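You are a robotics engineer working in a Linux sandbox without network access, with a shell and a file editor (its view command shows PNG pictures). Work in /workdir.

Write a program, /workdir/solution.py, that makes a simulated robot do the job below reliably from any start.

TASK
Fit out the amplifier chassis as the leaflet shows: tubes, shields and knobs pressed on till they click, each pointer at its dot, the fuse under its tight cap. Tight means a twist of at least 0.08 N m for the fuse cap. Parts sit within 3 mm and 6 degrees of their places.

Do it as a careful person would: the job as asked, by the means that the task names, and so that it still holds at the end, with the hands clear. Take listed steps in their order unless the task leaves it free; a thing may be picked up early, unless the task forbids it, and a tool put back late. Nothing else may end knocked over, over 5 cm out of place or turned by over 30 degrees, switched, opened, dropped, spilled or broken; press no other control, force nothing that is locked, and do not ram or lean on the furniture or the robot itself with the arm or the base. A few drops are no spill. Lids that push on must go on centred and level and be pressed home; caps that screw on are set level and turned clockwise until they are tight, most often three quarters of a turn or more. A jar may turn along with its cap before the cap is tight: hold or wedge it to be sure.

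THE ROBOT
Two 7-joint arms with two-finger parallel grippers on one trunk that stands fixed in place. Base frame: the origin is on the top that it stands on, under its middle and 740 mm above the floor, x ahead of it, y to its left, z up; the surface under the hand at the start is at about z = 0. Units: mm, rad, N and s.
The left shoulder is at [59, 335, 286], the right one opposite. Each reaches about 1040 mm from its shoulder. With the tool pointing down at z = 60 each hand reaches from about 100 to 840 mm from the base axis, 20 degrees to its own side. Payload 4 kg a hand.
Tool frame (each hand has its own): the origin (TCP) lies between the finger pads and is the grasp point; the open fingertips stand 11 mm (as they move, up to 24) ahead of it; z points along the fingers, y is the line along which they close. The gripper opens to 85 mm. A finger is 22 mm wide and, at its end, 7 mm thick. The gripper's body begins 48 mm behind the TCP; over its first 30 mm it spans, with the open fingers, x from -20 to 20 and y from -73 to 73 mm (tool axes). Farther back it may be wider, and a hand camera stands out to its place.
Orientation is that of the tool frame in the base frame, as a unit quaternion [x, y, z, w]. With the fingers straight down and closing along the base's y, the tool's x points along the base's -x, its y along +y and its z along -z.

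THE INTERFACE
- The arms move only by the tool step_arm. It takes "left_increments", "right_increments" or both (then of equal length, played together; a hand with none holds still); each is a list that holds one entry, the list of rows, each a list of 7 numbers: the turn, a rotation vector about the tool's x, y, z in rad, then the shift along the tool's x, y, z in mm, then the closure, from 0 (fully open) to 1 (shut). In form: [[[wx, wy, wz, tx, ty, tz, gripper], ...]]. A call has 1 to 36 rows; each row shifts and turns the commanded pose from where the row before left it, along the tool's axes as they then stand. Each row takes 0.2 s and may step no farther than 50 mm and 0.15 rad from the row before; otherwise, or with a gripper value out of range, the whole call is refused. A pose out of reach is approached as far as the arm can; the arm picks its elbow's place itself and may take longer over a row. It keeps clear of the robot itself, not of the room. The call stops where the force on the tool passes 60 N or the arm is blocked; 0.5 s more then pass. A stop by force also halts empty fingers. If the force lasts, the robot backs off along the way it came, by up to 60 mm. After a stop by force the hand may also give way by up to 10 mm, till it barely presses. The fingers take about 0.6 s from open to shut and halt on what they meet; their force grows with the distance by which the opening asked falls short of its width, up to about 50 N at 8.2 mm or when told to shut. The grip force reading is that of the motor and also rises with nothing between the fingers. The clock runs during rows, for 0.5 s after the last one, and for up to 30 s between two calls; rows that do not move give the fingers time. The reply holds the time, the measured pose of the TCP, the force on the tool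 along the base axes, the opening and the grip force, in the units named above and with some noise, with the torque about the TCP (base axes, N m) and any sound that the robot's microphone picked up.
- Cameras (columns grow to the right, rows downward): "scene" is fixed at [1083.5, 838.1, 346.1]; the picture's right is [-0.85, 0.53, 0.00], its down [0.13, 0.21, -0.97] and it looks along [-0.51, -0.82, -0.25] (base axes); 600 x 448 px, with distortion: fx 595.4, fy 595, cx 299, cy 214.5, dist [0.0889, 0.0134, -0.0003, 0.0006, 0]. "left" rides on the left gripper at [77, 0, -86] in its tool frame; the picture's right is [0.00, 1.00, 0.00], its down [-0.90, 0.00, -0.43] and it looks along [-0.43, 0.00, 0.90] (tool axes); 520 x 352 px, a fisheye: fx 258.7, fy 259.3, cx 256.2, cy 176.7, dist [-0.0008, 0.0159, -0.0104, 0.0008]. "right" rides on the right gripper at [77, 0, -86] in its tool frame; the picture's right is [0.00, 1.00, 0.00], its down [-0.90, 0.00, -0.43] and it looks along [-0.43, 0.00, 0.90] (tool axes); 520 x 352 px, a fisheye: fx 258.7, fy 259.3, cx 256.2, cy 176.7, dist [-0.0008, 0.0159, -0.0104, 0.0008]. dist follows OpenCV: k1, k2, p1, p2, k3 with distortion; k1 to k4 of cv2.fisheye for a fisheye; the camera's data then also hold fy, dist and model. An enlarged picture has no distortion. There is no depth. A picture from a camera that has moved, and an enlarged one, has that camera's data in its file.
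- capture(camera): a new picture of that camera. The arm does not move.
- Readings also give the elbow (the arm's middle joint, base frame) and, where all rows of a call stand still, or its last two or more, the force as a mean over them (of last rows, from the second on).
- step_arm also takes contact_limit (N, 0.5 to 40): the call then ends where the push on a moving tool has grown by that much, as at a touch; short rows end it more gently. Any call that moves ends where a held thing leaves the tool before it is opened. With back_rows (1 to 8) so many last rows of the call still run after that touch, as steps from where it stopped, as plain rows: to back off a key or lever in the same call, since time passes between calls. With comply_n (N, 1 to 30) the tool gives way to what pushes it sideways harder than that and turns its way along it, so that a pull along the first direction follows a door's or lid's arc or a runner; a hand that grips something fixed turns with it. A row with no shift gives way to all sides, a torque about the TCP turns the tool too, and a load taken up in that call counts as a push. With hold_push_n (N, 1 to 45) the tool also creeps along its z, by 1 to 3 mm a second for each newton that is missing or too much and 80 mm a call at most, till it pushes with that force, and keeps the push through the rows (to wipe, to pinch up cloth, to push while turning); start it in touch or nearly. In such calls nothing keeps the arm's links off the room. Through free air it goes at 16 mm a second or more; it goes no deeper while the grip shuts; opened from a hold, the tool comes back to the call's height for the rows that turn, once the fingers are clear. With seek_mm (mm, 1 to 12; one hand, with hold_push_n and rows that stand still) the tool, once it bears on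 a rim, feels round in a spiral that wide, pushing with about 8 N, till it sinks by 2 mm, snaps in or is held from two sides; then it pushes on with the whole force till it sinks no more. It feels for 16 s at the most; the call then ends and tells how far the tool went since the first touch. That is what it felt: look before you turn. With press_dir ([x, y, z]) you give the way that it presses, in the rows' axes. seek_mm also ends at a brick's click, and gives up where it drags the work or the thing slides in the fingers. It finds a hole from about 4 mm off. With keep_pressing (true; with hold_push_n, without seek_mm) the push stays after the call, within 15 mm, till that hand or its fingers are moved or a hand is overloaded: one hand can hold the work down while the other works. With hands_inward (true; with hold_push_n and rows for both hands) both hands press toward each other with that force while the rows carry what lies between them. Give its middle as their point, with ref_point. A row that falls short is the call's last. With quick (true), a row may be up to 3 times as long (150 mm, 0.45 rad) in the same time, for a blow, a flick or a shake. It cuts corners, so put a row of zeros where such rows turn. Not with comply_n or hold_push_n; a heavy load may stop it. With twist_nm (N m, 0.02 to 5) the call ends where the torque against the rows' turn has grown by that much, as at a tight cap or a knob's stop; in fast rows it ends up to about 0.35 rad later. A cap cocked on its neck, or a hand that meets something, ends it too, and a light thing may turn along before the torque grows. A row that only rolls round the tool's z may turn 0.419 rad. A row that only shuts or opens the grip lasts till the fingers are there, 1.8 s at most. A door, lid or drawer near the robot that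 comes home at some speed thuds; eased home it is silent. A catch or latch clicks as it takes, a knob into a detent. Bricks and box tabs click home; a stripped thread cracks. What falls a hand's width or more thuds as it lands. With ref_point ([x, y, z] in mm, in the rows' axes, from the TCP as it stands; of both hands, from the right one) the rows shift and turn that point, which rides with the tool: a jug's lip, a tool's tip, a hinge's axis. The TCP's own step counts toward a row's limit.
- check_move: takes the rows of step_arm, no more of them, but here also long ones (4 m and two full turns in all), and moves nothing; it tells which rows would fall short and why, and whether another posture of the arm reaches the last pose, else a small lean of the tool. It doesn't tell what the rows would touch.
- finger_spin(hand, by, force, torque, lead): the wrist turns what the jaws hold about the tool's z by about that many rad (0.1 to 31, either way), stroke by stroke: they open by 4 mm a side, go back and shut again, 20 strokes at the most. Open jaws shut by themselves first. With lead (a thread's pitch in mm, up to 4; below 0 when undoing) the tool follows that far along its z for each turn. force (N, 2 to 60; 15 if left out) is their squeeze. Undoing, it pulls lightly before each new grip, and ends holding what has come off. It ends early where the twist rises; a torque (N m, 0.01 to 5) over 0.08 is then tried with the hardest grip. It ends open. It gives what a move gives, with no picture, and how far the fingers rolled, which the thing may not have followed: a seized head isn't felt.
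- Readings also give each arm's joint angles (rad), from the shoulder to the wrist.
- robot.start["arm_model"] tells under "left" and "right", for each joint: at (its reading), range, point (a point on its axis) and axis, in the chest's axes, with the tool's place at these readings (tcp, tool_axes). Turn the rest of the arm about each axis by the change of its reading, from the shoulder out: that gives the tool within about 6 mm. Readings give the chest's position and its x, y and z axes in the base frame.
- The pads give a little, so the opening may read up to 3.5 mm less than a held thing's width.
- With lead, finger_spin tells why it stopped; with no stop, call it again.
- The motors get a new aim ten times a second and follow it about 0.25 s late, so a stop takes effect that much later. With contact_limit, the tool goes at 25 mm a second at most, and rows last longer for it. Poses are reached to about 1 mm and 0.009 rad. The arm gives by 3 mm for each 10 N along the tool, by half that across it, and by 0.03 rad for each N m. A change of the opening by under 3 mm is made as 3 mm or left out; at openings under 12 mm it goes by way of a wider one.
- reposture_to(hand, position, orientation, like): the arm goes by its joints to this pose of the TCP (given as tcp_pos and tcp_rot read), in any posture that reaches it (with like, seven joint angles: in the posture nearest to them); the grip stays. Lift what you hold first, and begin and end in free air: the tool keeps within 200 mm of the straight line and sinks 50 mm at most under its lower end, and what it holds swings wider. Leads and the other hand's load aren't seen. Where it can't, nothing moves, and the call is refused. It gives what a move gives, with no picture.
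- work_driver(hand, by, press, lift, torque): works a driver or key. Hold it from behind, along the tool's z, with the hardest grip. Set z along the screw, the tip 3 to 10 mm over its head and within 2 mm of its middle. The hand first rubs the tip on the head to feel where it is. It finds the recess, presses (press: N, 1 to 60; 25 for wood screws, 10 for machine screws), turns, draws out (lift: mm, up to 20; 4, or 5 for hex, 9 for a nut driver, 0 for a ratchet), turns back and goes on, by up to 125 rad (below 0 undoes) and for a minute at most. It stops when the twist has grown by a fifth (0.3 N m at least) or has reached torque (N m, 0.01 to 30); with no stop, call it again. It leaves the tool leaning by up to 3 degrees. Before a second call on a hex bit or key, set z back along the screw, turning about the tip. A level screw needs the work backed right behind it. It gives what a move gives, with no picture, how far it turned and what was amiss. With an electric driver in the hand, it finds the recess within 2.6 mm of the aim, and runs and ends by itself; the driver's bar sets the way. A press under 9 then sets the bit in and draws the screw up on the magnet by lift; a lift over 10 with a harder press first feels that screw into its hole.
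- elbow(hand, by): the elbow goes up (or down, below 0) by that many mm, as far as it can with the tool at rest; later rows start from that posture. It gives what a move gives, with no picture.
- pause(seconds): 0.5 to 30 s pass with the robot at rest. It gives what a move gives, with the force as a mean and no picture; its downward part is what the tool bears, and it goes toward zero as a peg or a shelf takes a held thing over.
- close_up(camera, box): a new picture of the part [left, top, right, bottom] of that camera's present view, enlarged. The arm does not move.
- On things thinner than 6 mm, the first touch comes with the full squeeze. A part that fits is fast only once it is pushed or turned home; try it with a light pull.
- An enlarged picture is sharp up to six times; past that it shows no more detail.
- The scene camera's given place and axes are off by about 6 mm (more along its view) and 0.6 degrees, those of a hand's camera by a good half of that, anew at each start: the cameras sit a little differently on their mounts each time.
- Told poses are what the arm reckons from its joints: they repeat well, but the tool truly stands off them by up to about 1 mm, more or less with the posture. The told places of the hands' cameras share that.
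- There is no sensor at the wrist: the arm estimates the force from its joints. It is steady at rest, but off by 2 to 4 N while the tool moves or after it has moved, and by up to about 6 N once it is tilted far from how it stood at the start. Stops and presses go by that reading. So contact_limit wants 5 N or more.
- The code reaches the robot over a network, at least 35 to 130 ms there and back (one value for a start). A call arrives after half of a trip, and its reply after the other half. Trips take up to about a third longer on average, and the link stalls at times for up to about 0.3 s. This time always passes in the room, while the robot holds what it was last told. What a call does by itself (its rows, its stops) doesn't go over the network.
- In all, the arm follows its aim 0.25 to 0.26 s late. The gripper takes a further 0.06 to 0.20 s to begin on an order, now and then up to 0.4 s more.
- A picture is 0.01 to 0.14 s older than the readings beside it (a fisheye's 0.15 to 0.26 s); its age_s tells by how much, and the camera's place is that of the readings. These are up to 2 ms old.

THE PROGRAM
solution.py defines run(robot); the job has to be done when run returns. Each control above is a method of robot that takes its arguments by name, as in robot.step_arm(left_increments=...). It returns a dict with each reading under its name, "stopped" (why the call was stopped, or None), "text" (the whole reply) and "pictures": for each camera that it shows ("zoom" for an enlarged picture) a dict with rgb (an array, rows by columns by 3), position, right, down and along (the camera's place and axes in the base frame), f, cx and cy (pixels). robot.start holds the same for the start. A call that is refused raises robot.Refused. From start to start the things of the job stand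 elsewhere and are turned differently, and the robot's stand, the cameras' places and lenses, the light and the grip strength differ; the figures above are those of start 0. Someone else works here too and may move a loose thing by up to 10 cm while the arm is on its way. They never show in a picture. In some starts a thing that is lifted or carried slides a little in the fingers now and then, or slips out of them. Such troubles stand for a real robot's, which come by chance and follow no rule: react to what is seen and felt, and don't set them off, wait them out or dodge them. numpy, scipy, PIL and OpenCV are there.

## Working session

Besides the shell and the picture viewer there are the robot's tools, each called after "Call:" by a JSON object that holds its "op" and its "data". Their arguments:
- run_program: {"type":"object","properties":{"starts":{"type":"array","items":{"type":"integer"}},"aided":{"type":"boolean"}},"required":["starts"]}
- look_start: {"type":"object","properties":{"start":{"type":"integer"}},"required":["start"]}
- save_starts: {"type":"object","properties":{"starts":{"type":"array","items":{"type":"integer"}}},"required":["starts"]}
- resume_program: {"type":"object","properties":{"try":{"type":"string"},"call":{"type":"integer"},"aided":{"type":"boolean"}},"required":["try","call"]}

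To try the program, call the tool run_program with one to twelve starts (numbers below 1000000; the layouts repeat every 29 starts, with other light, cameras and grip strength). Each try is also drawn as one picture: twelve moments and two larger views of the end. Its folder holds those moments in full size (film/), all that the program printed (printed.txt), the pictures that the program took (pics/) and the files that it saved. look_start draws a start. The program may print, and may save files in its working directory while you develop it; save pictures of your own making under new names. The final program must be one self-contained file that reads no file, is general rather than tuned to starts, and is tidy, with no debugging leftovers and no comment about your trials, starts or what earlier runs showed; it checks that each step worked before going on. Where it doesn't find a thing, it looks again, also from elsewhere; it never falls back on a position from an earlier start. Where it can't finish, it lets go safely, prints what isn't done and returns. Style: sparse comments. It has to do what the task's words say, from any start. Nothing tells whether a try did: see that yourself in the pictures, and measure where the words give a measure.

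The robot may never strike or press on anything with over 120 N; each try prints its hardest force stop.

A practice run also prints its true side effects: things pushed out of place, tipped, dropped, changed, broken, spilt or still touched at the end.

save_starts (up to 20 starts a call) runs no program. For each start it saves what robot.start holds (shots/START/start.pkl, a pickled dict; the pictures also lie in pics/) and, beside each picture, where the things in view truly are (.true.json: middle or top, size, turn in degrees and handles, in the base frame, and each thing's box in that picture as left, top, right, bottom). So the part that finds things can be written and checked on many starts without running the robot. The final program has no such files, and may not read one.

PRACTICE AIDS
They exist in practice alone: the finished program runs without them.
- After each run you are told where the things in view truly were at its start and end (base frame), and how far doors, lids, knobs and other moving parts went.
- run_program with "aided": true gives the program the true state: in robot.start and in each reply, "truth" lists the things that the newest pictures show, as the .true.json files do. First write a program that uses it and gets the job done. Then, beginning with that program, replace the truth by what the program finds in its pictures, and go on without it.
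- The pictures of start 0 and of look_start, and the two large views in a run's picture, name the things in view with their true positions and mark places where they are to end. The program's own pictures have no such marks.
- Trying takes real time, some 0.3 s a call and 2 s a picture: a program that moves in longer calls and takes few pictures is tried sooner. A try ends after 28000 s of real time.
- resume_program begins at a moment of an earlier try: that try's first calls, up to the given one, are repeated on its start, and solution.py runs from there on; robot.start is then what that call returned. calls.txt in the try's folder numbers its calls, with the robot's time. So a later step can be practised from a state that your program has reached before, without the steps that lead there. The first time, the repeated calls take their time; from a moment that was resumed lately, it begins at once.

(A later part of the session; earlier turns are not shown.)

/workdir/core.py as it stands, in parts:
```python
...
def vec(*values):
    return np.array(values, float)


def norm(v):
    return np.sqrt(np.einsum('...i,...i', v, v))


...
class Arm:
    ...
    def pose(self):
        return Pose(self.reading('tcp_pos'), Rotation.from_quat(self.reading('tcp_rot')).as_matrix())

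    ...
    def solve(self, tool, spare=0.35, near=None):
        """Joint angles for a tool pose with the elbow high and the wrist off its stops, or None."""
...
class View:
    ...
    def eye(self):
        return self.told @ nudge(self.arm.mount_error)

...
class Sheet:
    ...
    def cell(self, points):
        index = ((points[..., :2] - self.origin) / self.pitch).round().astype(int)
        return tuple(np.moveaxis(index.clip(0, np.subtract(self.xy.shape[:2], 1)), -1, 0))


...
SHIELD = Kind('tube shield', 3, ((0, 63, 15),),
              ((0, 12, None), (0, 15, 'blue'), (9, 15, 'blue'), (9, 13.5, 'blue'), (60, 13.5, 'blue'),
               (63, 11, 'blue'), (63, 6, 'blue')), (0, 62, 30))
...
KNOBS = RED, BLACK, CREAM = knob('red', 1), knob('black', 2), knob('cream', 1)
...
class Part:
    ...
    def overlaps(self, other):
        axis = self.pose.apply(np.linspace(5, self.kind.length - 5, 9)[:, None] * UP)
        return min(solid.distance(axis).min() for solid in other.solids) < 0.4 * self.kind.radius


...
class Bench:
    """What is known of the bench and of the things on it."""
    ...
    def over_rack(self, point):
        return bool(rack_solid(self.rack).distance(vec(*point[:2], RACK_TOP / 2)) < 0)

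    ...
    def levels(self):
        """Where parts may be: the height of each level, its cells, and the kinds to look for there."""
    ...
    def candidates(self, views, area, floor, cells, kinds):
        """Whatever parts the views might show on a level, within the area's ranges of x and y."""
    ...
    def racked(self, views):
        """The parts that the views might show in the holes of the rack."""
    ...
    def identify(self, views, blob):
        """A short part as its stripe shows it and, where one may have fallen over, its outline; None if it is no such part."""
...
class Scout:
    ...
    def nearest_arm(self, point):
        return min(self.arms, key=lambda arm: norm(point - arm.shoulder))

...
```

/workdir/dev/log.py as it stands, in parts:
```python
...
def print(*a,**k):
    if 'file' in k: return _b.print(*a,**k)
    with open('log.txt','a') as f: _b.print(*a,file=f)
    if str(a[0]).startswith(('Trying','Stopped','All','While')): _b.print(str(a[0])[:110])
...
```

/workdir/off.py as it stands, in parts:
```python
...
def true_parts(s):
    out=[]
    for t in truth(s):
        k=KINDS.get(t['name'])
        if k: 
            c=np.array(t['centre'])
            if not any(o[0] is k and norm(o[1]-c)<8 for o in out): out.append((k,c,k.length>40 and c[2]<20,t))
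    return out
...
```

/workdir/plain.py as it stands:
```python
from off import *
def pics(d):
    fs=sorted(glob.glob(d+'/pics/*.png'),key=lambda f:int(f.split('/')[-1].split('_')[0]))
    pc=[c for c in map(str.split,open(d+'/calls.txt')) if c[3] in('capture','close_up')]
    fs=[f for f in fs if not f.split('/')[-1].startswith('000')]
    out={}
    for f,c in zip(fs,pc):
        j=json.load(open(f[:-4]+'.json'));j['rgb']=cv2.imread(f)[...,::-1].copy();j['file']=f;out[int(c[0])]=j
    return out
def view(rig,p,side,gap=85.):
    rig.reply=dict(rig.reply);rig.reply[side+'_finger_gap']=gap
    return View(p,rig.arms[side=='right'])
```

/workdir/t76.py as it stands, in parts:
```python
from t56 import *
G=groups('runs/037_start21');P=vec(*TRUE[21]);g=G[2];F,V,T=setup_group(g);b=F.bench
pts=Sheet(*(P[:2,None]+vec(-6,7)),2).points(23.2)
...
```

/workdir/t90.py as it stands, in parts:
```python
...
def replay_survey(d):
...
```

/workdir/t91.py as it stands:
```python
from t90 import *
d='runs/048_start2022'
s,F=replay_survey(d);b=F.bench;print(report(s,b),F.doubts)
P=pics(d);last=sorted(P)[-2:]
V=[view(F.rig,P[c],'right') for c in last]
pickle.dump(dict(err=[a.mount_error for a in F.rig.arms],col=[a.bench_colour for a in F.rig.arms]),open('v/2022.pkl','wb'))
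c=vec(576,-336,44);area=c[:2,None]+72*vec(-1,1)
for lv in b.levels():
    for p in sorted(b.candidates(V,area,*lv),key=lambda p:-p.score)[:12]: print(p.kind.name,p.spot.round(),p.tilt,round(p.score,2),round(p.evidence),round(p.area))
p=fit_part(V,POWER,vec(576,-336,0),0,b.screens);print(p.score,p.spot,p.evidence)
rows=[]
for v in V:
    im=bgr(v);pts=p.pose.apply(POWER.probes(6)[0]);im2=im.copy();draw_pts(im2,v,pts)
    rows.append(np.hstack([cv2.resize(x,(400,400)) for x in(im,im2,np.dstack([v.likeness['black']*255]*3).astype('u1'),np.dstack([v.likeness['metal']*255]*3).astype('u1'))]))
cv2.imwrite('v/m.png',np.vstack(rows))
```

```bash
cd /workdir; cat sweeps.py; cat off.py; ls ds | head; export OMP_NUM_THREADS=1 OPENBLAS_NUM_THREADS=1; time python3 t91.py
```

```text
from plain import *
def sweeps():
    """(run, list of files) of first sweeps: 11 captures after the chassis search."""
    out=[]
    for d in sorted(glob.glob('/workdir/runs/0*_start*')):
        if int(d.split('/')[-1][:3])<26 or not os.path.isdir(d+'/pics'): continue
        fs=sorted((f for f in glob.glob(d+'/pics/*.png') if not f.split('/')[-1].startswith('000')),key=lambda f:int(f.split('/')[-1].split('_')[0]))
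        caps=[f for f in fs if 'zoom' not in f and 'scene' not in f]
        if len(caps)<12: continue
        J=[json.load(open(f[:-4]+'.json')) for f in caps]
        z=[round(j['position'][2]/50)*50 for j in J]
        for i in range(len(caps)-10):
            if [k>520 for k in z[i:i+11]]==[False]*4+[True]*2+[False]*4+[True]:
                out.append((d,caps[i:i+11],fs))
    return out
def load(f):
    j=json.load(open(f[:-4]+'.json'));j['rgb']=cv2.imread(f)[...,::-1].copy();j['file']=f;return j
def wide_of(d,caps,first):
    s=int(d.split('start')[-1]);rig=rig_of(s);C=true_chassis(s%29)
    for a in rig.arms:
        mine=[f for f in first if a.side in f.split('/')[-1]]
        if mine: a.bench_colour=bench_colour(view(rig,load(mine[0]),a.side),C)
    return s,rig,C,[view(rig,load(f),'left' if 'left' in f.split('/')[-1] else 'right') for f in caps]
if __name__=='__main__':
    S=sweeps();print(len(S));print(sorted({int(d.split('start')[-1])%29 for d,_,_ in S}));print([d.split('/')[-1] for d,_,_ in S])
def firsts():
    out=[]
    for d in sorted(glob.glob('/workdir/runs/0*_start*')):
        if int(d.split('/')[-1][:3])<28 or not os.path.isdir(d+'/pics'): continue
        fs=sorted((f for f in glob.glob(d+'/pics/*.png') if not f.split('/')[-1].startswith('000')),key=lambda f:int(f.split('/')[-1].split('_')[0]))
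        z=['zoom' in f for f in fs]
        end=next((i for i in range(len(fs)-5) if all(z[i:i+5])),0)
        caps=[f for f in fs[:end] if 'zoom' not in f and 'scene' not in f][1:]
        if 8<=len(caps)<=12 and any('right' in f.split('/')[-1] for f in caps)|True: out.append((d,caps,caps))
    S=[s for s in sweeps() if '1007' in s[0]]
    return out+[(d,c,S[0][1]) for d,c,_ in S[1:3]]
import pickle,glob,json,numpy as np,cv2,types,os
from core import *
from mont import mont
np.set_printoptions(precision=2,suppress=True,linewidth=200)
class FakeRobot:
    class Refused(Exception): pass
    def __init__(s,start): s.start=start
def rig_of(s):
    return Rig(FakeRobot(pickle.load(open(f'/workdir/shots/{s%29}/start.pkl','rb'))))
def load_view(f,rig,own_err=False):
    d=pickle.load(open(f,'rb'));arm=rig.arms[d['side']=='right']
    rig.reply=dict(rig.reply);rig.reply[d['side']+'_finger_gap']=d['gap']
    if own_err: arm.mount_error=d['err']
    v=View(d['pic'],arm);v.d=d;v.name=f;return v
def views(s,rig=None):
    rig=rig or rig_of(s)
    return rig,[load_view(f,rig) for f in sorted(glob.glob(f'/workdir/ds/{s}/v*.pkl'))]
def truth(s):
    out={}
    L=[t for f in sorted(glob.glob(f'/workdir/ds/{s}/v*.pkl')) for t in pickle.load(open(f,'rb'))['truth'] or []]
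    for t in L: out[(t['name'],tuple(t['centre']))]=t
    return list(out.values())
def true_chassis(s):
    t=[t for t in truth(s) if 'chassis' in t['name']][0]
    return placed(*t['centre'][:2],t['yaw']-90)@placed(1.2,0)
def bgr(v): return np.ascontiguousarray(v.lens['rgb'][...,::-1]).copy()
def draw_pts(im,v,P,c=(0,255,0),k=1):
    for q in v.project(np.array(P,float).reshape(-1,3)):
        if np.isfinite(q).all() and np.abs(q).max()<3000: cv2.circle(im,tuple(int(x) for x in np.round((q+.5)*k-.5)),0,c,-1)
def draw_box(im,v,b,c=(0,255,0),k=1):
    C=b.corners()
    for i in range(8):
        for j in (1,2,4):
            if not i&j: draw_pts(im,v,np.linspace(C[i],C[i|j],40),c,k)
ERRS=pickle.load(open('/workdir/errs.pkl','rb')) if os.path.exists('/workdir/errs.pkl') else {}
def setup(s):
    rig,V=views(s);C=true_chassis(s)
    for a in rig.arms:
        a.mount_error=ERRS.get((s,a.side),np.zeros(6))
        mine=[v for v in V if v.arm is a]
        if mine: a.bench_colour=bench_colour(mine[0],C)
    return rig,V,C
KINDS={'rectifier tube':RECTIFIER,'power tube':POWER,'preamp tube':PREAMP,'tube shield':SHIELD,'cartridge fuse':FUSE,'fuse cap':CAP,'red pointer knob':RED,'black pointer knob':BLACK,'cream pointer knob':CREAM}
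def true_parts(s):
    out=[]
    for t in truth(s):
        k=KINDS.get(t['name'])
        if k: 
            c=np.array(t['centre'])
            if not any(o[0] is k and norm(o[1]-c)<8 for o in out): out.append((k,c,k.length>40 and c[2]<20,t))
    return out
def replay(d):
    s=int(d.rstrip('/').split('start')[-1]);rig=rig_of(s)
    V=[load_view(f,rig) for f in sorted(glob.glob(d+'/v*.pkl'))]
    for v in V:
        v.arm.mount=Pose(*v.d['mount'])
    C=true_chassis(s%29)
    for a in rig.arms:
        mine=[v for v in V if v.arm is a and v.d['tag']=='sweep']
        if mine:
            a.bench_colour=bench_colour(mine[0],C)
            later=[v for v in V if v.arm is a and v.d['err'].any()]
            if later: a.mount_error=later[0].d['err']
            else: calibrate(a,[v for v in V if v.arm is a and v.d['tag']=='calibrate'],C,chassis_solids(C)[1:5])
    S=[v for v in V if v.d['tag']=='sweep' and not v.d['err'].any()]
    return s,rig,V,C,[v for v in S if v.lens.get('model')=='fisheye'],[v for v in S if v.lens.get('model')!='fisheye']
KN={k.name:k for k in KINDS.values()}
def load_state(f):
    d=pickle.load(open(f,'rb'));s=int(f.split('start')[-1].split('/')[0]);rig=rig_of(s);F=Fitter(rig)
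    b=F.bench=Bench(Pose(*d['chassis']));b.sheet=Sheet((200,1000),d['origin'][1]+vec(0,1400-1e-3),4)
    b.rack=Pose(*d['rack']);b.leaflets=[Pose(*x) for x in d['leaflets']];b.top,b.bare,b.stand=d['top'],d['bare'],d['stand']
    b.clutter=[Clutter(b.sheet,d['away']<1)]
    b.loose,b.fitted=([Part(KN[n],Pose(*p),sc,a) for n,p,sc,a in d[k]] for k in('loose','fitted'))
    b.foreign=d.get('foreign',(b.sheet.xy[...,0]<380));b.fallen={KN[n] for n in d.get('fallen',[])}
    F.arms=[]
    for side,err,col,m in d['arms']:
        a=rig.arms[side=='right'];a.mount_error,a.bench_colour,a.mount=err,col,Pose(*m);F.arms.append(a)
    F.d=d;return F
def put(arm,tool,gap=85.):
    r=arm.rig.reply=dict(arm.rig.reply);q=arm.solve(tool)
    r[arm.side+'_tcp_pos']=tool.p;r[arm.side+'_tcp_rot']=Rotation.from_matrix(tool.R).as_quat();r[arm.side+'_joint angles']=q;r[arm.side+'_finger_gap']=gap;arm.aim=tool
def noted(v):
    n=v.d['note'];return n and Part(KN[n[0]],Pose(np.array(n[1]),np.array(n[2])))
def truth_near(v,p,r=10):
    n={'fuse':'cartridge fuse'}.get(p.kind.name,p.kind.name.replace(' knob',' pointer knob'))
    T=[t for t in v.d['truth'] or [] if t['name']==n and norm(np.array(t['centre'])-p.middle)<r];return T[0] if T else None
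0
1
10
11
12
13
14
15
16
17
[ 0.8 -0.5] leaflets [[422.0, -478.0], [409.0, 71.0]] low 0.42 ['false preamp tube [ 480. -142.] 0.49'] [array([ 576.  , -336.49,   44.  ])]
rectifier tube [ 564. -254.   66.] 90 0.59 404 1409
power tube [ 576. -336.    0.] 0 0.42 -1 1487
preamp tube [ 560. -342.    0.] 0 0.41 -4 430
rectifier tube [ 548. -282. -132.] 90 0.41 151 1404
preamp tube [ 576. -332.  -75.] 90 0.4 53 549
preamp tube [ 576. -332.  -75.] 90 0.4 53 549
preamp tube [ 568. -340.   -6.] 90 0.38 48 571
preamp tube [ 578. -340.   99.] 90 0.37 43 571
preamp tube [ 568. -258.   99.] 90 0.36 33 542
rectifier tube [ 546. -272. -171.] 90 0.35 67 1424
rectifier tube [ 556. -288. -105.] 90 0.33 46 1395
preamp tube [ 578. -336.  156.] 90 0.32 10 540
0.4191915870786051 [ 576. -336.    0.] -1.2023918385043075
real	0m29.724s
user	0m29.319s
sys	0m0.393s
```

```bash
cd /workdir; cat src/80_job*
```

```text
# ---------------------------------------------------------------- the job

@dataclass
class Step:
    """A part, its place on the chassis, and the heights of its foot on the rim, surely past it, and seated."""
    kind: Kind
    place: tuple
    touch: float
    inside: float
    seated: float
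    clicks: bool = True


STEPS = [Step(kind, place, 67.5, 61, 57) for kind, place in zip((RECTIFIER, POWER, POWER), OCTALS)] \
    + [Step(PREAMP, place, 65.5, 61, 58) for place in NOVALS] + [Step(SHIELD, place, 65, 60.5, 57) for place in NOVALS] \
    + [Step(FUSE, HOLDER, 75, 68, 63, False), Step(CAP, HOLDER, 76, 0, 72, False)] \
    + [Step(kind, place, 70.5, 62, 58) for kind, place in zip((RED, BLACK, BLACK, CREAM), SHAFTS)]
THREAD = 950.


class Fitter(Scout):
    """Takes the parts and puts them in."""

    def __init__(self, rig):
        super().__init__(rig)
        self.held = self.in_hand = self.dropped = None
        self.chassis_moved, self.turned, self.attempts, self.searches = False, 0., [], []

    def plan(self, part, seat, thorough):
        ready = not part.tilt or part.lying and part.kind not in KNOBS
        direct = cheapest(plan_seating(arm, part, seat, self.bench.solids(part)) for arm in self.arms if ready)
        if not thorough or self.bench.in_rack(part) or direct and direct.cost < 24:
            return direct
        shift = plan_shift(self.arms, part, righted(part.kind, part.tilt), seat, self.bench)
        if not shift and not direct and righted(part.kind, part.tilt) != part.tilt:
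            return plan_shift(self.arms, part, part.tilt, seat, self.bench)
        return shift if shift and (not direct or shift.cost < direct.cost + 8) else direct

    def choose(self, step):
        """The plan for the handiest part of the kind that a close look confirms."""
        def effort(part):
            plan, tried = self.plan(part, seat, False), sum(norm(part.middle - point) < 30 for point in self.attempts)
            return (plan.cost if plan else 40) + 100 * max(0.45 - part.score, 0) + 10 * tried + part.floor

        seat = self.bench.chassis @ placed(*step.place, 180, step.seated)
        for part in sorted(self.bench.of_kind(step.kind), key=effort):
            found = self.inspect(part)
            if not found and part.score > 0.45:
                self.look_round(part.middle)
                raise Trouble(f'a {step.kind.name} is not where it was')
            if plan := found and self.plan(found, seat, True):
                return plan
            pushable = found and (found.lying or found.kind.short) and found.score > 0.45
            if push := pushable and plan_push(self.arms, found, self.bench):
                self.push(*push)
                self.look_round(found.middle)
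                raise Trouble(f'the {step.kind.name} was hemmed in and has been pushed aside')
        self.searches.append(step)
        if self.searches.count(step) > 4:
            raise Impasse(f'no {step.kind.name} is to be had')
        if self.searches.count(step) > 1:
            self.bench.fallen.add(step.kind)
        self.search()
        raise Trouble(f'no {step.kind.name} could be taken')

    def push(self, arm, start, end):
        self.use(arm)
        arm.grip(0)
        arm.travel(start + LIFT * UP, self.solids())
        if arm.move(start, 5, contact_limit=9):
            arm.move(end, 4, contact_limit=9)
            arm.move(arm.aim + 4 * unit(start.p - end.p))
        arm.rise(LIFT)

    def take(self, plan):
        arm, part, hold = plan.arm, plan.part, plan.hold
        grasp = part.pose @ hold.tool - hold.dip * UP
        self.attempts.append(part.middle)
        self.use(arm)
        arm.grip(hold.opening)
        arm.travel(grasp + LIFT * UP, self.solids())
        self.confirm(arm, part)
        if not arm.move(grasp + 3 * UP, 10, contact_limit=12):
            arm.shunned.append(grasp)
            raise Trouble(f'the fingers met something over the {part.kind.name}')
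        arm.settle(grasp)
        if not hold.width - 4.5 < arm.grip(0) < hold.opening - 5:
            raise Trouble(f'the fingers shut to {arm.gap:.1f} mm on the {part.kind.name}')
        self.bench.loose.remove(part)
        self.in_hand = centred(arm.pose.inverse() @ part.pose, part.kind, hold)
        if not arm.rise(LIFT):
            raise Trouble(f'what was taken for a {part.kind.name} does not come up')
        self.held = plan
        self.check_grip()

    def confirm(self, arm, part):
        """Makes sure that the part under the hand has not been moved."""
        view, screens = arm.look(part.middle, 70), self.bench.screens
        if view.shows(part.balls[0], screens).mean() > 0.6:
            if agreement([view], part.kind, part.pose[None], 3, screens)[0][0] < 0.35 * part.score:
                raise Trouble(f'the {part.kind.name} has been moved')

    def gripping(self):
        return self.held.arm.gap > self.held.hold.width - 4.5

    def check_grip(self):
        if not self.gripping():
            raise Trouble(f'the {self.held.part.kind.name} slipped out')

    def load(self):
        """The held part where it is believed to be."""
        return replace(self.held.part, pose=self.held.arm.pose @ self.in_hand)

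    def carry(self, goal, height):
        """Brings the held part that high over the goal."""
        arm = self.held.arm
        arm.travel(goal @ self.in_hand.inverse() + height * UP, self.solids(), Part(self.held.part.kind, self.in_hand).balls)
        self.check_grip()

    def let_go(self, pose, parts):
        plan, self.held = self.held, None
        plan.arm.move(Pose(plan.arm.pose.p, plan.arm.aim.R), still=1)
        plan.arm.grip(plan.hold.opening)
        parts.append(part := replace(plan.part, pose=pose, score=1., certainty=plan.part.certainty or 0.1))
        plan.arm.rise(max(2 * part.middle[2] - part.floor + 45 - plan.arm.pose.p[2], LIFT))

    def lay_down(self, goal):
        arm, part = self.held.arm, replace(self.held.part, pose=goal)
        self.carry(goal, LIFT)
        if self.bench.in_rack(part):
            self.enter(goal, RACK_TOP, RACK_TOP - 3)
        else:
            arm.move(goal @ self.in_hand.inverse() + 10 * UP, 12)
            arm.move(arm.aim - 13 * UP, 2.5, still=1, contact_limit=7)
        self.check_grip()
        self.let_go(goal, self.bench.loose)

    def enter(self, goal, touch, inside):
        """Gets the foot of the held part past a rim at the height touch; above the height inside it feels for the hole."""
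        arm = self.held.arm
        for width in (5, 7, 10):
            if arm.move(goal @ self.in_hand.inverse() + (touch - goal.p[2] + 5) * UP, 10, contact_limit=10):
                arm.settle(arm.aim)
                arm.move(arm.aim - (self.load().pose.p[2] - goal.p[2] + 3) * UP, 2.5, still=1, contact_limit=7)
            self.check_grip()
            if self.load().pose.p[2] < inside or arm.feel_for_hole(width):
                return True
        return False

    def check_chassis(self, view):
        """Makes sure that the chassis under the hand has not been moved."""
        chassis = self.bench.chassis
        hiding = self.tall_things(chassis) + self.load().solids
        if view.shows(chassis.apply(CHASSIS_EDGES[0]) + UP, hiding).sum() > 80:
            frame, share = fit_edges(view, chassis, CHASSIS_EDGES, hiding)
            if share < 0.4 or norm(frame.p - chassis.p) > 3:
                self.chassis_moved = True
                raise Trouble('the chassis has been moved')

    def press_in(self, step):
        arm, seat, part = self.held.arm, self.held.goal, self.held.part
        self.carry(seat, rise_over(step.kind))
        view = arm.look(seat.p, 130)
        self.check_chassis(view)
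        if step.kind in KNOBS:
            self.in_hand = self.in_hand @ placed(0, 0, pointer_turn([view], self.load()))
        heard = len(self.rig.sounds)
        for inside in (step.inside, 0):
            if not self.enter(seat, step.touch, inside):
                break
            if step.clicks and not self.rig.clicked(heard):
                arm.press(46)
            self.check_grip()
            if self.rig.clicked(heard) if step.clicks else self.load().pose.p[2] < step.seated + 7:
                return self.let_go(seat, self.bench.fitted)
        if arm.rise(rise_over(step.kind)):
            part.certainty = -1
            raise Trouble(f'the {step.kind.name} would not go in')
        self.let_go(seat, self.bench.fitted)

    def tighten(self, cap):
        """Turns the cap clockwise about its axis, stroke by stroke, till several strokes running are stopped early."""
        arm, hold, sweep = plan_strokes(self.arms, cap, self.bench.solids(cap))
        self.use(arm)
        arm.grip(hold.opening)
        arm.travel(cap.pose @ hold.tool + LIFT * UP, self.solids())
        stalls, most = 0, self.turned + 2 * THREAD
        while stalls < (3 if self.turned > THREAD else 8):
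            if self.turned > most:
                raise Trouble('the fuse cap does not get tight')
            axis = cap.pose - min(self.turned / 360, 3) * UP
            poses = [axis @ placed(0, 0, -angle) @ hold.tool for angle in np.linspace(0, sweep, int(sweep / 6) + 1)]
            if not arm.move(poses[0], 10, contact_limit=12):
                raise Trouble('the fingers met something over the fuse cap')
            arm.settle(poses[0])
            if abs(arm.grip(hold.width - 6) - hold.width) > 4:
                self.dropped, self.turned = self.bench.fitted.pop(), 0.
                raise Trouble('the fuse cap is not on its holder')
            free = arm.follow(poses[1:], twist_nm=0.25 + 0.04 * stalls * (self.turned < THREAD))
            done = wrap(poses[0].yaw - arm.pose.yaw)
            self.turned, stalls = self.turned + done, 0 if free or done > 30 else stalls + 1
            arm.grip(hold.opening)
            arm.follow([pose for pose in poses if wrap(poses[0].yaw - pose.yaw) < done][:0:-1])
        arm.rise(LIFT)

    def free_hands(self):
        """Puts back what is held, or else lowers it onto whatever is under it, and gets the hands clear."""
        try:
            if self.held and self.gripping():
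                self.lay_down(self.held.part.pose)
        except Trouble:
            if self.held and self.gripping():
                self.held.arm.move(self.held.arm.aim - self.load().floor * UP, 5, still=1, contact_limit=7)
        if self.held:
            self.dropped, self.held = self.load(), None
        for arm in self.busy:
            if arm.opening < max(arm.gap - 2, 1):
                arm.grip(float(np.clip(arm.gap + 10, 30, OPEN)))
            if arm.pose.p[2] < 150:
                arm.rise(LIFT)

    def recover(self):
        """Frees the hands after a mishap, and looks for what has been dropped or moved."""
        self.free_hands()
        if self.chassis_moved:
            self.bench.move_chassis(self.find_chassis())
            self.measure_chassis()
            self.chassis_moved = False
        if lost := self.dropped:
            self.bench.fallen.add(lost.kind)
            known = len(self.bench.of_kind(lost.kind))
            self.look_round(lost.middle)
            self.dropped = None
            if len(self.bench.of_kind(lost.kind)) <= known:
                self.search()

    def persist(self, action, rounds):
        """Repeats the action, with a recovery after each mishap, till it returns True."""
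        mishap = None
        for _ in range(rounds):
            try:
                if mishap:
                    self.recover()
                mishap = None
                if action():
                    return
            except MISHAPS as trouble:
                mishap = trouble
                print(f'Trying again: {trouble}.')
        raise Impasse(mishap or 'it takes too many tries')

    def advance(self, number):
        """Brings the step with this number one move further; True once it is done."""
        step, fitted = STEPS[number], self.bench.fitted
        if len(fitted) == number:
            plan = self.choose(step)
            self.take(plan)
            if not plan.seats:
                return self.lay_down(plan.goal)
            self.press_in(step)
        if step.kind is FUSE:
            self.bench.loose = [part for part in self.bench.loose if part.kind is not FUSE]
        if step.kind is CAP:
            self.tighten(fitted[-1])
        return True

    def withdraw(self):
        """Leaves the hands empty and away from the work."""
        for action in [self.free_hands] + [partial(self.park, arm) for arm in self.busy]:
            try:
                action()
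            except MISHAPS as trouble:
                print(f'While withdrawing: {trouble}.')


def run(robot):
    fitter, done = Fitter(Rig(robot)), 0
    try:
        fitter.persist(fitter.start, 3)
        fitter.persist(fitter.settle_doubts, 14)
        for done in range(len(STEPS)):
            fitter.persist(partial(fitter.advance, done), 14)
        print('All parts are fitted.')
    except Exception as cause:
        print(f'Stopped: {cause}. Not done: {", ".join(step.kind.name for step in STEPS[done:])}.')
    fitter.withdraw()
```

```bash
cd /workdir; cat > t92.py <<'E'
from t90 import *
import pickle
LOG=[]
def found_of(self,views,area):
    found=[]
    for part in [part for level in self.levels() for part in self.candidates(views, area, *level)] + self.racked(views):
        least = 0.33 if not self.foreign[self.sheet.cell(part.middle)] else 0.5 if part.kind in (SHIELD, *KNOBS) else 1
        part = self.identify(views, part) if part.kind.short else part
        if part and part.score > least: found.append(part)
    return found
def pack(F): return [(p.kind.name,p.pose.p,p.pose.R,p.score,p.area) for p in F]
def ts(self,views,area,within=None):
    F=found_of(self,views,area);LOG.append(('sweep',cur,None,pack(F)))
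    chosen=[]
    for part in sorted(F,key=lambda p:-p.evidence):
        if not any(part.overlaps(o) or o.overlaps(part) for o in chosen): chosen.append(part)
    self.loose=chosen
Bench.take_stock=ts
def meet(a,b):
    A=sum(np.eye(3)-np.outer(p['along'],p['along']) for p in(a,b));y=sum((np.eye(3)-np.outer(p['along'],p['along']))@np.array(p['position']) for p in(a,b))
    if np.linalg.det(A)<1e-3: return None,99
    c=np.linalg.solve(A,y);return c,norm(np.cross(c-a['position'],a['along']))
ds=sorted(glob.glob('runs/048_*'))+sorted(glob.glob('runs/04[456]_*'))+['runs/037_start21','runs/037_start6','runs/034_start23','runs/038_start297']
for d in ds:
    cur=d;t=time.time()
    try: s,F=replay_survey(d)
    except Exception as e: print(d,'EXC',repr(e));continue
    b=F.bench;P=pics(d);K=sorted(P);n=0
    T=true_parts(s%29)
    if '1007' not in d:
      for c0,c1 in zip(K[32:],K[33:]):
        a,e=P[c0],P[c1]
        if 'zoom' not in a['file'] or 'zoom' not in e['file']: continue
        c,miss=meet(a,e)
        if miss>8 or c[2]>60 or not all(190<norm(c-p['position'])<430 for p in(a,e)) or b.over_rack(c): continue
        if min(norm(t[1][:2]-c[:2]) for t in T)>15: continue
        side='left' if "left" in open(d+'/calls.txt').read().splitlines()[c0-1] else 'right'
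        side=F.nearest_arm(c).side
        V=[view(F.rig,p,side) for p in(a,e)]
        LOG.append(('close',d,c,pack(found_of(b,V,c[:2,None]+72*vec(-1,1)))));n+=1
    print(d,n,round(time.time()-t),flush=True)
    pickle.dump(LOG,open('v/found.pkl','wb'))
E
export OMP_NUM_THREADS=1 OPENBLAS_NUM_THREADS=1; head -5 runs/044_start1000/calls.txt; nohup python3 t92.py > t92.out 2>&1 &
sleep 200; cat t92.out
```

```text
1 1.0 s step_arm
2 1.7 s step_arm
3 9.7 s reposture_to
4 10.4 s step_arm
5 18.9 s reposture_to
runs/048_start2004 0 32
runs/048_start2006 0 24
runs/048_start2007 0 24
runs/048_start2009 0 29
runs/048_start2010 0 31
runs/048_start2011 0 24
```

```bash
cd /workdir; cat src/10_geometry* src/20_arm*
```

```text
"""Fits out the tube amplifier chassis. Lengths in mm, angles in degrees unless named rad."""
import copy
import itertools
from dataclasses import dataclass, replace
from functools import cache, cached_property, partial

import cv2
import numpy as np
from scipy import ndimage
from scipy.optimize import least_squares
from scipy.spatial.transform import Rotation

UP = np.array([0., 0., 1.])


class Trouble(Exception):
    """A step did not work out."""


class Refusal(Trouble):
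    """The robot would not carry out a call."""


class Impasse(Exception):
    """Trying again would not help."""


MISHAPS = (Trouble, ArithmeticError, LookupError, ValueError, cv2.error)


# ---------------------------------------------------------------- geometry

def vec(*values):
    return np.array(values, float)


def norm(v):
    return np.sqrt(np.einsum('...i,...i', v, v))


def unit(v):
    return v / np.maximum(norm(v), 1e-9)[..., None]


def wrap(angle, period=360):
    return (angle + period / 2) % period - period / 2


def turn(axis, angle):
    return Rotation.from_rotvec(np.radians(angle)[..., None] * np.eye(3)['xyz'.index(axis)]).as_matrix()


def heading(v):
    return np.degrees(np.arctan2(v[..., 1], v[..., 0]))


def toward(angle):
    return turn('z', angle)[..., 0]


def lean(azimuth, tilt):
    """Tool axes: fingers down, leaning toward the azimuth; the camera is on top for tilt > 0."""
    return turn('z', azimuth) @ turn('y', -np.asarray(tilt)) @ np.diag([1., -1., -1.])


def grid(*axes):
    return np.stack(np.meshgrid(*axes, indexing='ij'), -1).reshape(-1, len(axes)).astype(float)


@dataclass
class Pose:
    """One frame, or a stack of them."""
    p: np.ndarray
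    R: np.ndarray

    def __matmul__(self, other):
        return Pose(self.p + (self.R @ other.p[..., None])[..., 0], self.R @ other.R)

    def __getitem__(self, index):
        return Pose(self.p[index], self.R[index])

    def __add__(self, shift):
        return Pose(self.p + shift, self.R)

    def __sub__(self, shift):
        return Pose(self.p - shift, self.R)

    def inverse(self):
        back = np.swapaxes(self.R, -1, -2)
        return Pose(-(back @ self.p[..., None])[..., 0], back)

    def apply(self, points):
        return points @ np.swapaxes(self.R, -1, -2) + self.p[..., None, :]

    def at(self, x, y, z):
        return self.p + self.R @ vec(x, y, z)

    @property
    def z(self):
        return self.R[..., 2]

    @property
    def yaw(self):
        return heading(self.R[..., 0])


def placed(x, y, yaw=0., z=0.):
    return Pose(vec(x, y, z), turn('z', yaw))


class Box:
    def __init__(self, frame, xs, ys, zs):
        low, high = np.sort(vec(xs, ys, zs)).T
        self.frame = Pose(frame.at(*(low + high) / 2), frame.R)
        self.half = (high - low) / 2

    def outside(self, local):
        return np.abs(local) - self.half[:, None]

    def distance(self, points):
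        d = self.outside(self.frame.R.T @ (points - self.frame.p).reshape(-1, 3).T)
        return (np.sqrt((np.maximum(d, 0) ** 2).sum(0)) + np.minimum(d.max(0), 0)).reshape(points.shape[:-1])

    def grown(self, margin):
        bigger = copy.copy(self)
        bigger.half = self.half + margin
        return bigger

    def corners(self):
        return self.frame.apply(grid(*[(-h, h) for h in self.half]))


class Rod(Box):
    def __init__(self, frame, radius, zs):
        super().__init__(frame, (-radius, radius), (-radius, radius), zs)

    def outside(self, local):
        return np.array([np.hypot(*local[:2]), np.abs(local[2])]) - self.half[1:, None]


def clearance(centres, radii, solids, cap=20.):
    """Least distance, up to cap, of each set of balls (..., M, 3) from the solids; the bench may be nearer."""
    height = centres[..., 2] - radii
    least = np.minimum(np.minimum(4 * (height - 1.5), height + 7), cap)
    sets = centres.reshape(-1, *centres.shape[-2:])
    low, high = sets.min(0, initial=1e9), sets.max(0, initial=-1e9)
    for solid in solids:
        extent = np.abs(solid.frame.R) @ solid.half
        near = norm(np.maximum(np.maximum(low - solid.frame.p, solid.frame.p - high) - extent, 0)) < radii + cap
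        if near.any():
            least[..., near] = np.minimum(least[..., near], solid.distance(centres[..., near, :]) - radii[near])
    return least.min(-1)


# ---------------------------------------------------------------- arms

UPPER_ARM, FOREARM, HAND_LENGTH, REACH = 421., 314.4, 309.5, 728.
OPEN = 85.


def fingertip(gap):
    """How far the fingertips stand ahead of the TCP."""
    return np.sqrt(57.5 ** 2 - (gap / 2 - 5.7) ** 2) - 33


@cache
def hand_balls(gap):
    """Centres and radii of balls that cover the hand, in tool axes."""
    h, tip = gap / 2, fingertip(gap)
    finger = [(x, h + 3.5, tip - z, 3.5) for x in (-8.3, 0, 8.3) for z in (2.7, 10, 18, 26, 34)]
    finger += [(x, h + 9, tip - z, 4.5) for x in (-4, 4) for z in (10, 20, 30)]
    finger += [(x, h + y, tip - z, 9) for x in (-10, 10) for y, z in ((8, 45), (23, 50))]
    for a in (1 / 3, 2 / 3, 1):
        finger += [(x, (1 - a) * (h + 23) + a * (50 + 0.3 * h), (1 - a) * (tip - 50) - a * (58 + 0.6 * h), 12)
                   for x in (-7, 7)]
        finger += [(x, (1 - a) * (h + 8) + a * 15, (1 - a) * (tip - 45) - a * 75, 11) for x in (-11, 11)]
    finger += [(0, 20, -85, 26), (60, 30, -155, 26)]
    balls = finger + [(x, -y, z, r) for x, y, z, r in finger]
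    balls += [(0, 0, -66, 20), (82, 0, -97, 23), (52, 0, -114, 12), (60, 0, -155, 26)]
    balls += [(x, 0, -112, 30) for x in (-14, 14)] + [(0, 0, -z, 46) for z in (135, 170, 205, 240)]
    balls += [(0, 0, -275, 55), (0, 0, -HAND_LENGTH, 65)]
    balls = np.array(balls)
    return balls[:, :3], balls[:, 3]


class Arm:
    def __init__(self, rig, side):
        self.rig, self.side = rig, side
        start = rig.robot.start
        model, chest = start['arm_model'][side], vec(*start['chest position'])
        self.zero, self.limits = vec(*model['at']), np.abs(model['range'])[:, 1]
        self.points, self.axes = model['point'] + chest, unit(np.array(model['axis']))
        self.tool = Pose(model['tcp'] + chest, Rotation.from_matrix(np.transpose(model['tool_axes'])).as_matrix())
        self.shoulder = vec(*self.points[0, :2], self.points[1, 2])
        self.aim, self.opening = self.pose, OPEN
        outward = np.sign(self.shoulder[1])
        self.parking = Pose(vec(330, 520 * outward, 420), lean(30 * outward, 10))
        parked = placed(self.shoulder[0], -self.shoulder[1], -35 * outward)
        self.body = [Rod(placed(*self.shoulder[:2]), 55, (0, 340)), Rod(parked, 80, (0, 790)),
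                     Box(parked, (0, 420), (-95, 95), (400, 800))]
        self.fisheye = start['pictures'][side]
        self.mount = self.pose.inverse() @ told_pose(self.fisheye)
        self.mount_error, self.bench_colour, self.shunned = np.zeros(6), None, []

    def reading(self, name):
        return np.array(self.rig.reply[f'{self.side}_{name}'], float)

    @property
    def pose(self):
        return Pose(self.reading('tcp_pos'), Rotation.from_quat(self.reading('tcp_rot')).as_matrix())

    @property
    def gap(self):
        return float(self.reading('finger_gap'))

    @property
    def camera(self):
        return self.mount @ nudge(self.mount_error)

    def azimuth(self, point):
        return heading(point - self.shoulder)

    def forward(self, q):
        """Tool pose, joint points and joint axes at the joint angles q (..., 7) in rad."""
        frame, points, axes = Pose(np.zeros(3), np.eye(3)), [], []
        for point, axis, angle in zip(self.points, self.axes, np.moveaxis(q - self.zero, -1, 0)):
            R = Rotation.from_rotvec(angle[..., None] * axis).as_matrix()
            frame = frame @ Pose(point - R @ point, R)
            points.append(frame.at(*point))
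            axes.append(frame.R @ axis)
        return frame @ self.tool, np.stack(points, -2), np.stack(axes, -2)

    def outline(self, tool):
        """Wrist, raised elbow and spare reach for tool poses."""
        wrist = tool.p - HAND_LENGTH * tool.z
        span, along = norm(wrist - self.shoulder), unit(wrist - self.shoulder)
        cos = np.clip((UPPER_ARM ** 2 + span ** 2 - FOREARM ** 2) / (2 * UPPER_ARM * span), -1, 1)[..., None]
        elbow = self.shoulder + UPPER_ARM * (cos * along + np.sqrt(1 - cos ** 2) * unit(UP - along * along[..., 2:]))
        bend = np.arccos(np.clip((unit(wrist - elbow) * tool.z).sum(-1), -1, 1))
        return wrist, elbow, np.min([REACH - span, span - 320, 300 * (self.limits[5] - 0.12 - bend), 200 * (bend - 0.25)], 0)

    def guess(self, tool):
        wrist, elbow, _ = self.outline(tool)
        upper, q = unit(elbow - self.shoulder), np.zeros(7)
        q[0] = np.radians(self.azimuth(wrist)) * self.axes[0, 2]
        q[1] = np.arctan2(upper @ toward(self.azimuth(wrist)), upper[2])
        q[3] = max(np.arccos(np.clip(upper @ unit(wrist - elbow), -1, 1)), 0.3)
        straight, _, axes = self.forward(q)
        F = np.c_[np.cross(axes[5], axes[4]), axes[5], axes[4]]
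        M = F.T @ tool.R @ straight.R.T @ F
        sign = 1 if M[0, 2] > -0.2 * abs(M[1, 2]) else -1
        q[4:] = (np.arctan2(sign * M[1, 2], sign * M[0, 2]), sign * np.arccos(np.clip(M[2, 2], -1, 1)),
                 np.arctan2(sign * M[2, 1], -sign * M[2, 0]) * np.sign(axes[6] @ axes[4]))
        return q

    def solve(self, tool, spare=0.35, near=None):
        """Joint angles for a tool pose with the elbow high and the wrist off its stops, or None."""
        wrist, _, slack = self.outline(tool)
        if slack < 0:
            return None
        q, along = self.guess(tool) if near is None else near, unit(wrist - self.shoulder)
        for swivel in (0, 20, -20, 35, -35):
            normal = Rotation.from_rotvec(np.radians(swivel) * along).apply(unit(np.cross(UP, along)))
            found = self.converge(q, tool, normal)
            if found is not None and (self.limits - np.abs(found) > [0.2, 0.1, 0.2, 0.1, 0.3, 0.1, spare]).all() \
                    and abs(found[5]) > 0.25 and found[3] > 0.2:
                return found
        return None

    def converge(self, q, tool, normal):
        for _ in range(25):
            now, points, axes = self.forward(q)
            error = np.r_[(tool.p - now.p) / 300, Rotation.from_matrix(tool.R @ now.R.T).as_rotvec(),
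                          (points[1] - points[3]) @ normal / 300]
            if norm(error) < 1e-3:
                return wrap(q, 2 * np.pi)
            J = np.r_[np.cross(axes, now.p - points).T / 300, axes.T,
                      [np.cross(axes, points[3] - points) @ normal / 300 * (np.arange(7) < 3)]]
            step = np.linalg.solve(J.T @ J + 1e-5 * np.eye(7), J.T @ error)
            q = q + step / max(1, np.abs(step).max() / 0.4)
        return None

    def room(self, tool, gap, solids, load=None, joints=None):
        """Clearance of hand, forearm and load (balls in tool axes) at the tool poses, with the other arm parked."""
        centres, radii = hand_balls(gap)
        if load is not None:
            centres, radii = np.r_[centres, load[0]], np.r_[radii, load[1]]
        wrist, elbow = joints or self.outline(tool)[:2]
        forearm = wrist[..., None, :] + np.linspace(0.15, 1, 7)[:, None] * (elbow - wrist)[..., None, :]
        return clearance(np.concatenate([tool.apply(centres), forearm], -2), np.r_[radii, [65] * 7], solids + self.body)

    def reluctance(self, tools):
        """Extra cost of tool poses like those at which the arm has come to grief."""
        return sum(25 * ((norm(tools.p - tool.p) < 80) & ((tools.R * tool.R).sum((1, 2)) > 2.85)) for tool in self.shunned)

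    def follow(self, poses, still=0, **options):
        """Sends the aim through the poses; True if it got to the end."""
        rows, closure = [], float(np.clip(1 - self.opening / OPEN, 0, 1))
        for pose in poses:
            step = self.aim.inverse() @ pose
            rows.append([*Rotation.from_matrix(step.R).as_rotvec().tolist(), *step.p.tolist(), closure])
            self.aim = pose
        rows += [[0.] * 6 + [closure]] * still
        for first in range(0, len(rows), 36):
            reply = self.rig.call('step_arm', **{f'{self.side}_increments': [rows[first:first + 36]]}, **options)
            if reply['stopped'] or any(words in reply['text'] for words in ('as far as the arm can', 'leant on')):
                self.aim = self.pose
                return False
        return True

    def move(self, goal, step=20., still=0, **options):
        start = self.aim
        swing = Rotation.from_matrix(start.R.T @ goal.R).as_rotvec()
        count = int(max(norm(goal.p - start.p) / step, norm(swing) / 0.12)) + 1
        return self.follow([Pose(start.p + a * (goal.p - start.p), start.R @ Rotation.from_rotvec(a * swing).as_matrix())
                            for a in np.arange(1, count + 1) / count], still, **options)

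    def settle(self, goal, tolerance=0.4):
        """Moves to the goal and takes up what the joints fall short."""
        self.move(goal, 15, still=1)
        for _ in range(4):
            miss = goal.p - self.pose.p
            if norm(miss[:2]) < tolerance and abs(miss[2]) < 2 * tolerance:
                break
            self.move(self.aim + 0.7 * miss.clip(-3, 3), still=1)

    def press(self, limit):
        """Presses straight down ever harder till it clicks, then eases off; True if it clicked."""
        heard, rest = len(self.rig.sounds), self.reading('contact_force')
        for _ in range(12):
            force = self.reading('contact_force') - rest
            if self.rig.clicked(heard) or force[2] > limit:
                break
            self.move(self.aim + force * [0.2, 0.2, 0] - 4.5 * UP, 2.5, still=1)
        self.move(Pose(self.pose.p, self.aim.R), 4, still=1)
        return self.rig.clicked(heard)

    def feel_for_hole(self, width):
        """Feels round on a rim; True if the load sank in or is held from all sides, else it is lifted clear."""
        heard, start = len(self.rig.sounds), self.pose.p
        self.follow([], still=3, hold_push_n=12, seek_mm=width, press_dir=(-UP @ self.aim.R).tolist())
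        if 'sank' in self.rig.reply['text'] or self.rig.clicked(heard):
            return True
        self.reposture(self.pose, self.reading('joint angles'))
        return norm((self.pose.p - start)[:2]) < 1.5 or not self.rise(15)

    def rise(self, height):
        """Goes straight up, as far as the reach allows; False if something holds the hand down."""
        steps, start = np.arange(1., height + 1), self.pose.p[2]
        tools = Pose(self.aim.p + steps[:, None] * UP, np.tile(self.aim.R, (len(steps), 1, 1)))
        goal = self.aim + np.cumprod(self.outline(tools)[2] > -3).sum() * UP
        return any(self.move(goal, 5, still=1, contact_limit=12) for _ in range(2)) or self.pose.p[2] > start + 4

    def grip(self, gap):
        self.opening = gap
        self.follow([], still=1)
        return self.gap

    def room_at(self, q, solids, load):
        tool, points, _ = self.forward(q)
        return self.room(tool, round(self.gap), solids, load, (points[..., 5, :], points[..., 3, :]))

    def swing_is_clear(self, a, b, solids, load):
        q = np.linspace(a, b, int(np.abs(b - a).max() / 0.03) + 3)
        room = self.room_at(q, solids, load)
        leaving, arriving = (room[end] - 2 + 60 * np.abs(q - q[end]).max(1) for end in (0, -1))
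        return (room >= np.minimum(np.minimum(leaving, arriving), 18)).all()

    def ladder(self, foot, solids, load):
        """Postures ever higher over a posture, each shifted toward room and reach."""
        tool, rungs, gap = self.forward(foot)[0], [], round(self.gap)
        asides = np.r_[[(0, 0, 0)], *(share * toward(np.arange(0, 360, 30.)) for share in (0.4, 0.9))]
        for height in (20, 30, 40, 50, 60, 70, 80, 80):
            if tool.p[2] > 420:
                break
            tools = Pose(tool.p + height * (UP + asides), np.tile(tool.R, (len(asides), 1, 1)))
            merit = np.minimum(self.room(tools, gap, solids, load), self.outline(tools)[2]) - 3 * norm(asides)
            for index in np.argsort(-merit)[:6]:
                if (q := self.solve(tools[index], 0.2, (rungs or [foot])[-1])) is not None:
                    rungs += [q] * bool(self.room_at(q, solids, load) > 1)
                    break
            tool = tools[index if q is not None else merit.argmax()]
        return rungs

    def link(self, stops, solids, load):
        """Few clear swings from the first of the postures to the last by way of the others, or None."""
        ways, unreached = [stops[:1]], stops[1:]
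        for way in ways:
            for index in reversed(range(len(unreached))):
                if self.swing_is_clear(way[-1], unreached[index], solids, load):
                    ways.append(way + [unreached.pop(index)])
                    if ways[-1][-1] is stops[-1]:
                        return ways[-1]
        return None

    def route(self, goal, solids, load=None, detours=0):
        """Postures that lead to the goal over whatever is in the way, or None."""
        start, end = self.reading('joint angles'), self.solve(goal, 0.2)
        if end is None or self.room_at(end, solids, load) < -1:
            return None
        if self.swing_is_clear(start, end, solids, load):
            return [start, end]
        up, down = ([q, *self.ladder(q, solids, load)] for q in (start, end))
        for rungs in (up, down):
            rungs += [rungs[-1] - raised * np.eye(7)[1] for raised in (0.15, 0.35)]
        way, stops, chance = self.link(up + down[::-1], solids, load), np.array(up + down), np.random.default_rng(0)
        for spread in (0.08, 0.16, 0.3)[:detours]:
            if not way:
                others = chance.choice(stops, 120) + spread * chance.normal(size=(120, 7)) * [1, 1, 0.3, 1, 1, 1, 1]
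                usable = (np.abs(others) < self.limits - 0.15).all(1) & (np.abs(others[:, [3, 5]]) > 0.25).all(1)
                others = others[usable & (self.room_at(others, solids, load) > 4)][:50]
                way = self.link([*up, *others, *down[::-1]], solids, load)
        return way

    def travel(self, goal, solids, load=None, route=None):
        route = route or self.route(goal, solids, load, 3)
        try:
            if not route:
                raise Trouble('no free way for the arm')
            for leg in zip(route, route[1:]):
                self.swing(*leg, goal if leg[1] is route[-1] else None)
        except Trouble:
            if 'left the tool' not in self.rig.reply['text']:
                self.shunned.append(goal)
            raise
        self.follow([], still=1)

    def swing(self, a, b, goal=None):
        """Goes by the joints, in pieces so plain that the robot takes no other way to keep a load level."""
        way = self.forward(np.linspace(a, b, 21))[0]
        bulge, lurch = (norm(track - np.linspace(track[0], track[-1], 21)).max() for track in (way.p, way.R[:, 2]))
        if bulge < 150 and way.p[:, 2].min() > way.p[[0, -1], 2].min() - 35 and (self.opening or lurch < 0.055):
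            try:
                return self.reposture(goal or way[-1], b)
            except Refusal:
                if np.abs(b - a).max() < 0.3:
                    raise
        self.swing(a, (a + b) / 2)
        self.swing((a + b) / 2, b, goal)

    def reposture(self, goal, like):
        reply = self.rig.call('reposture_to', hand=self.side, position=goal.p.tolist(),
                              orientation=Rotation.from_matrix(goal.R).as_quat().tolist(), like=like.tolist())
        if reply['stopped'] or norm(self.pose.p - goal.p) > 5:
            self.aim = self.pose
            raise Trouble('the arm was held up on its way')
        self.aim = goal

    def look(self, centre=None, radius=None):
        """A picture from this hand: all of it, or enlarged to a ball round the centre."""
        if centre is None:
            return View(self.rig.call('capture', camera=self.side)['pictures'][self.side], self)
        eye = self.pose @ self.camera
        rim = centre + radius * vec((1, 0, 0), (-1, 0, 0), (0, 1, 0), (0, -1, 0)) @ eye.R.T
        pixels = project(self.fisheye, eye, rim)
        size = self.fisheye['rgb'].shape[1::-1]
        low = np.clip(pixels.min(0), 0, np.subtract(size, 40))
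        box = np.r_[low, np.clip(pixels.max(0), low + 40, size)]
        return View(self.rig.call('close_up', camera=self.side, box=box.round().astype(int).tolist())['pictures']['zoom'],
                    self)


class Rig:
    """The robot, its latest readings and what it has heard."""

    def __init__(self, robot):
        self.robot, self.reply, self.sounds = robot, robot.start, []
        self.arms = [Arm(self, 'left'), Arm(self, 'right')]

    def call(self, name, **arguments):
        try:
            reply = getattr(self.robot, name)(**arguments)
        except self.robot.Refused as refusal:
            raise Refusal(f'{name} was refused: {refusal}') from None
        if 'left_tcp_pos' in reply:
            self.reply = reply
        self.sounds += [line for line in reply['text'].splitlines() if line.startswith('heard')]
        return reply

    def clicked(self, since):
        return any('snap' in sound or 'click' in sound for sound in self.sounds[since:])
```

```bash
cd /workdir; for i in $(seq 56); do pgrep -f t92.py >/dev/null || break; sleep 10; done; cat t92.out
```

```text
runs/048_start2004 0 32
runs/048_start2006 0 24
runs/048_start2007 0 24
runs/048_start2009 0 29
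runs/048_start2010 0 31
runs/048_start2011 0 24
runs/048_start2012 0 36
runs/048_start2013 0 29
runs/048_start2022 0 30
runs/048_start2027 0 30
runs/048_start2029 0 29
runs/048_start2051 0 32
runs/044_start1000 2 32
runs/044_start1001 0 23
runs/044_start1002 4 31
runs/045_start1003 5 38
runs/045_start1004 4 28
runs/045_start1005 0 30
runs/045_start1006 5 36
runs/046_start1007 0 36
runs/046_start1008 5 39
runs/046_start1009 4 36
runs/037_start21 0 28
runs/037_start6 0 26
runs/034_start23 2 32
```

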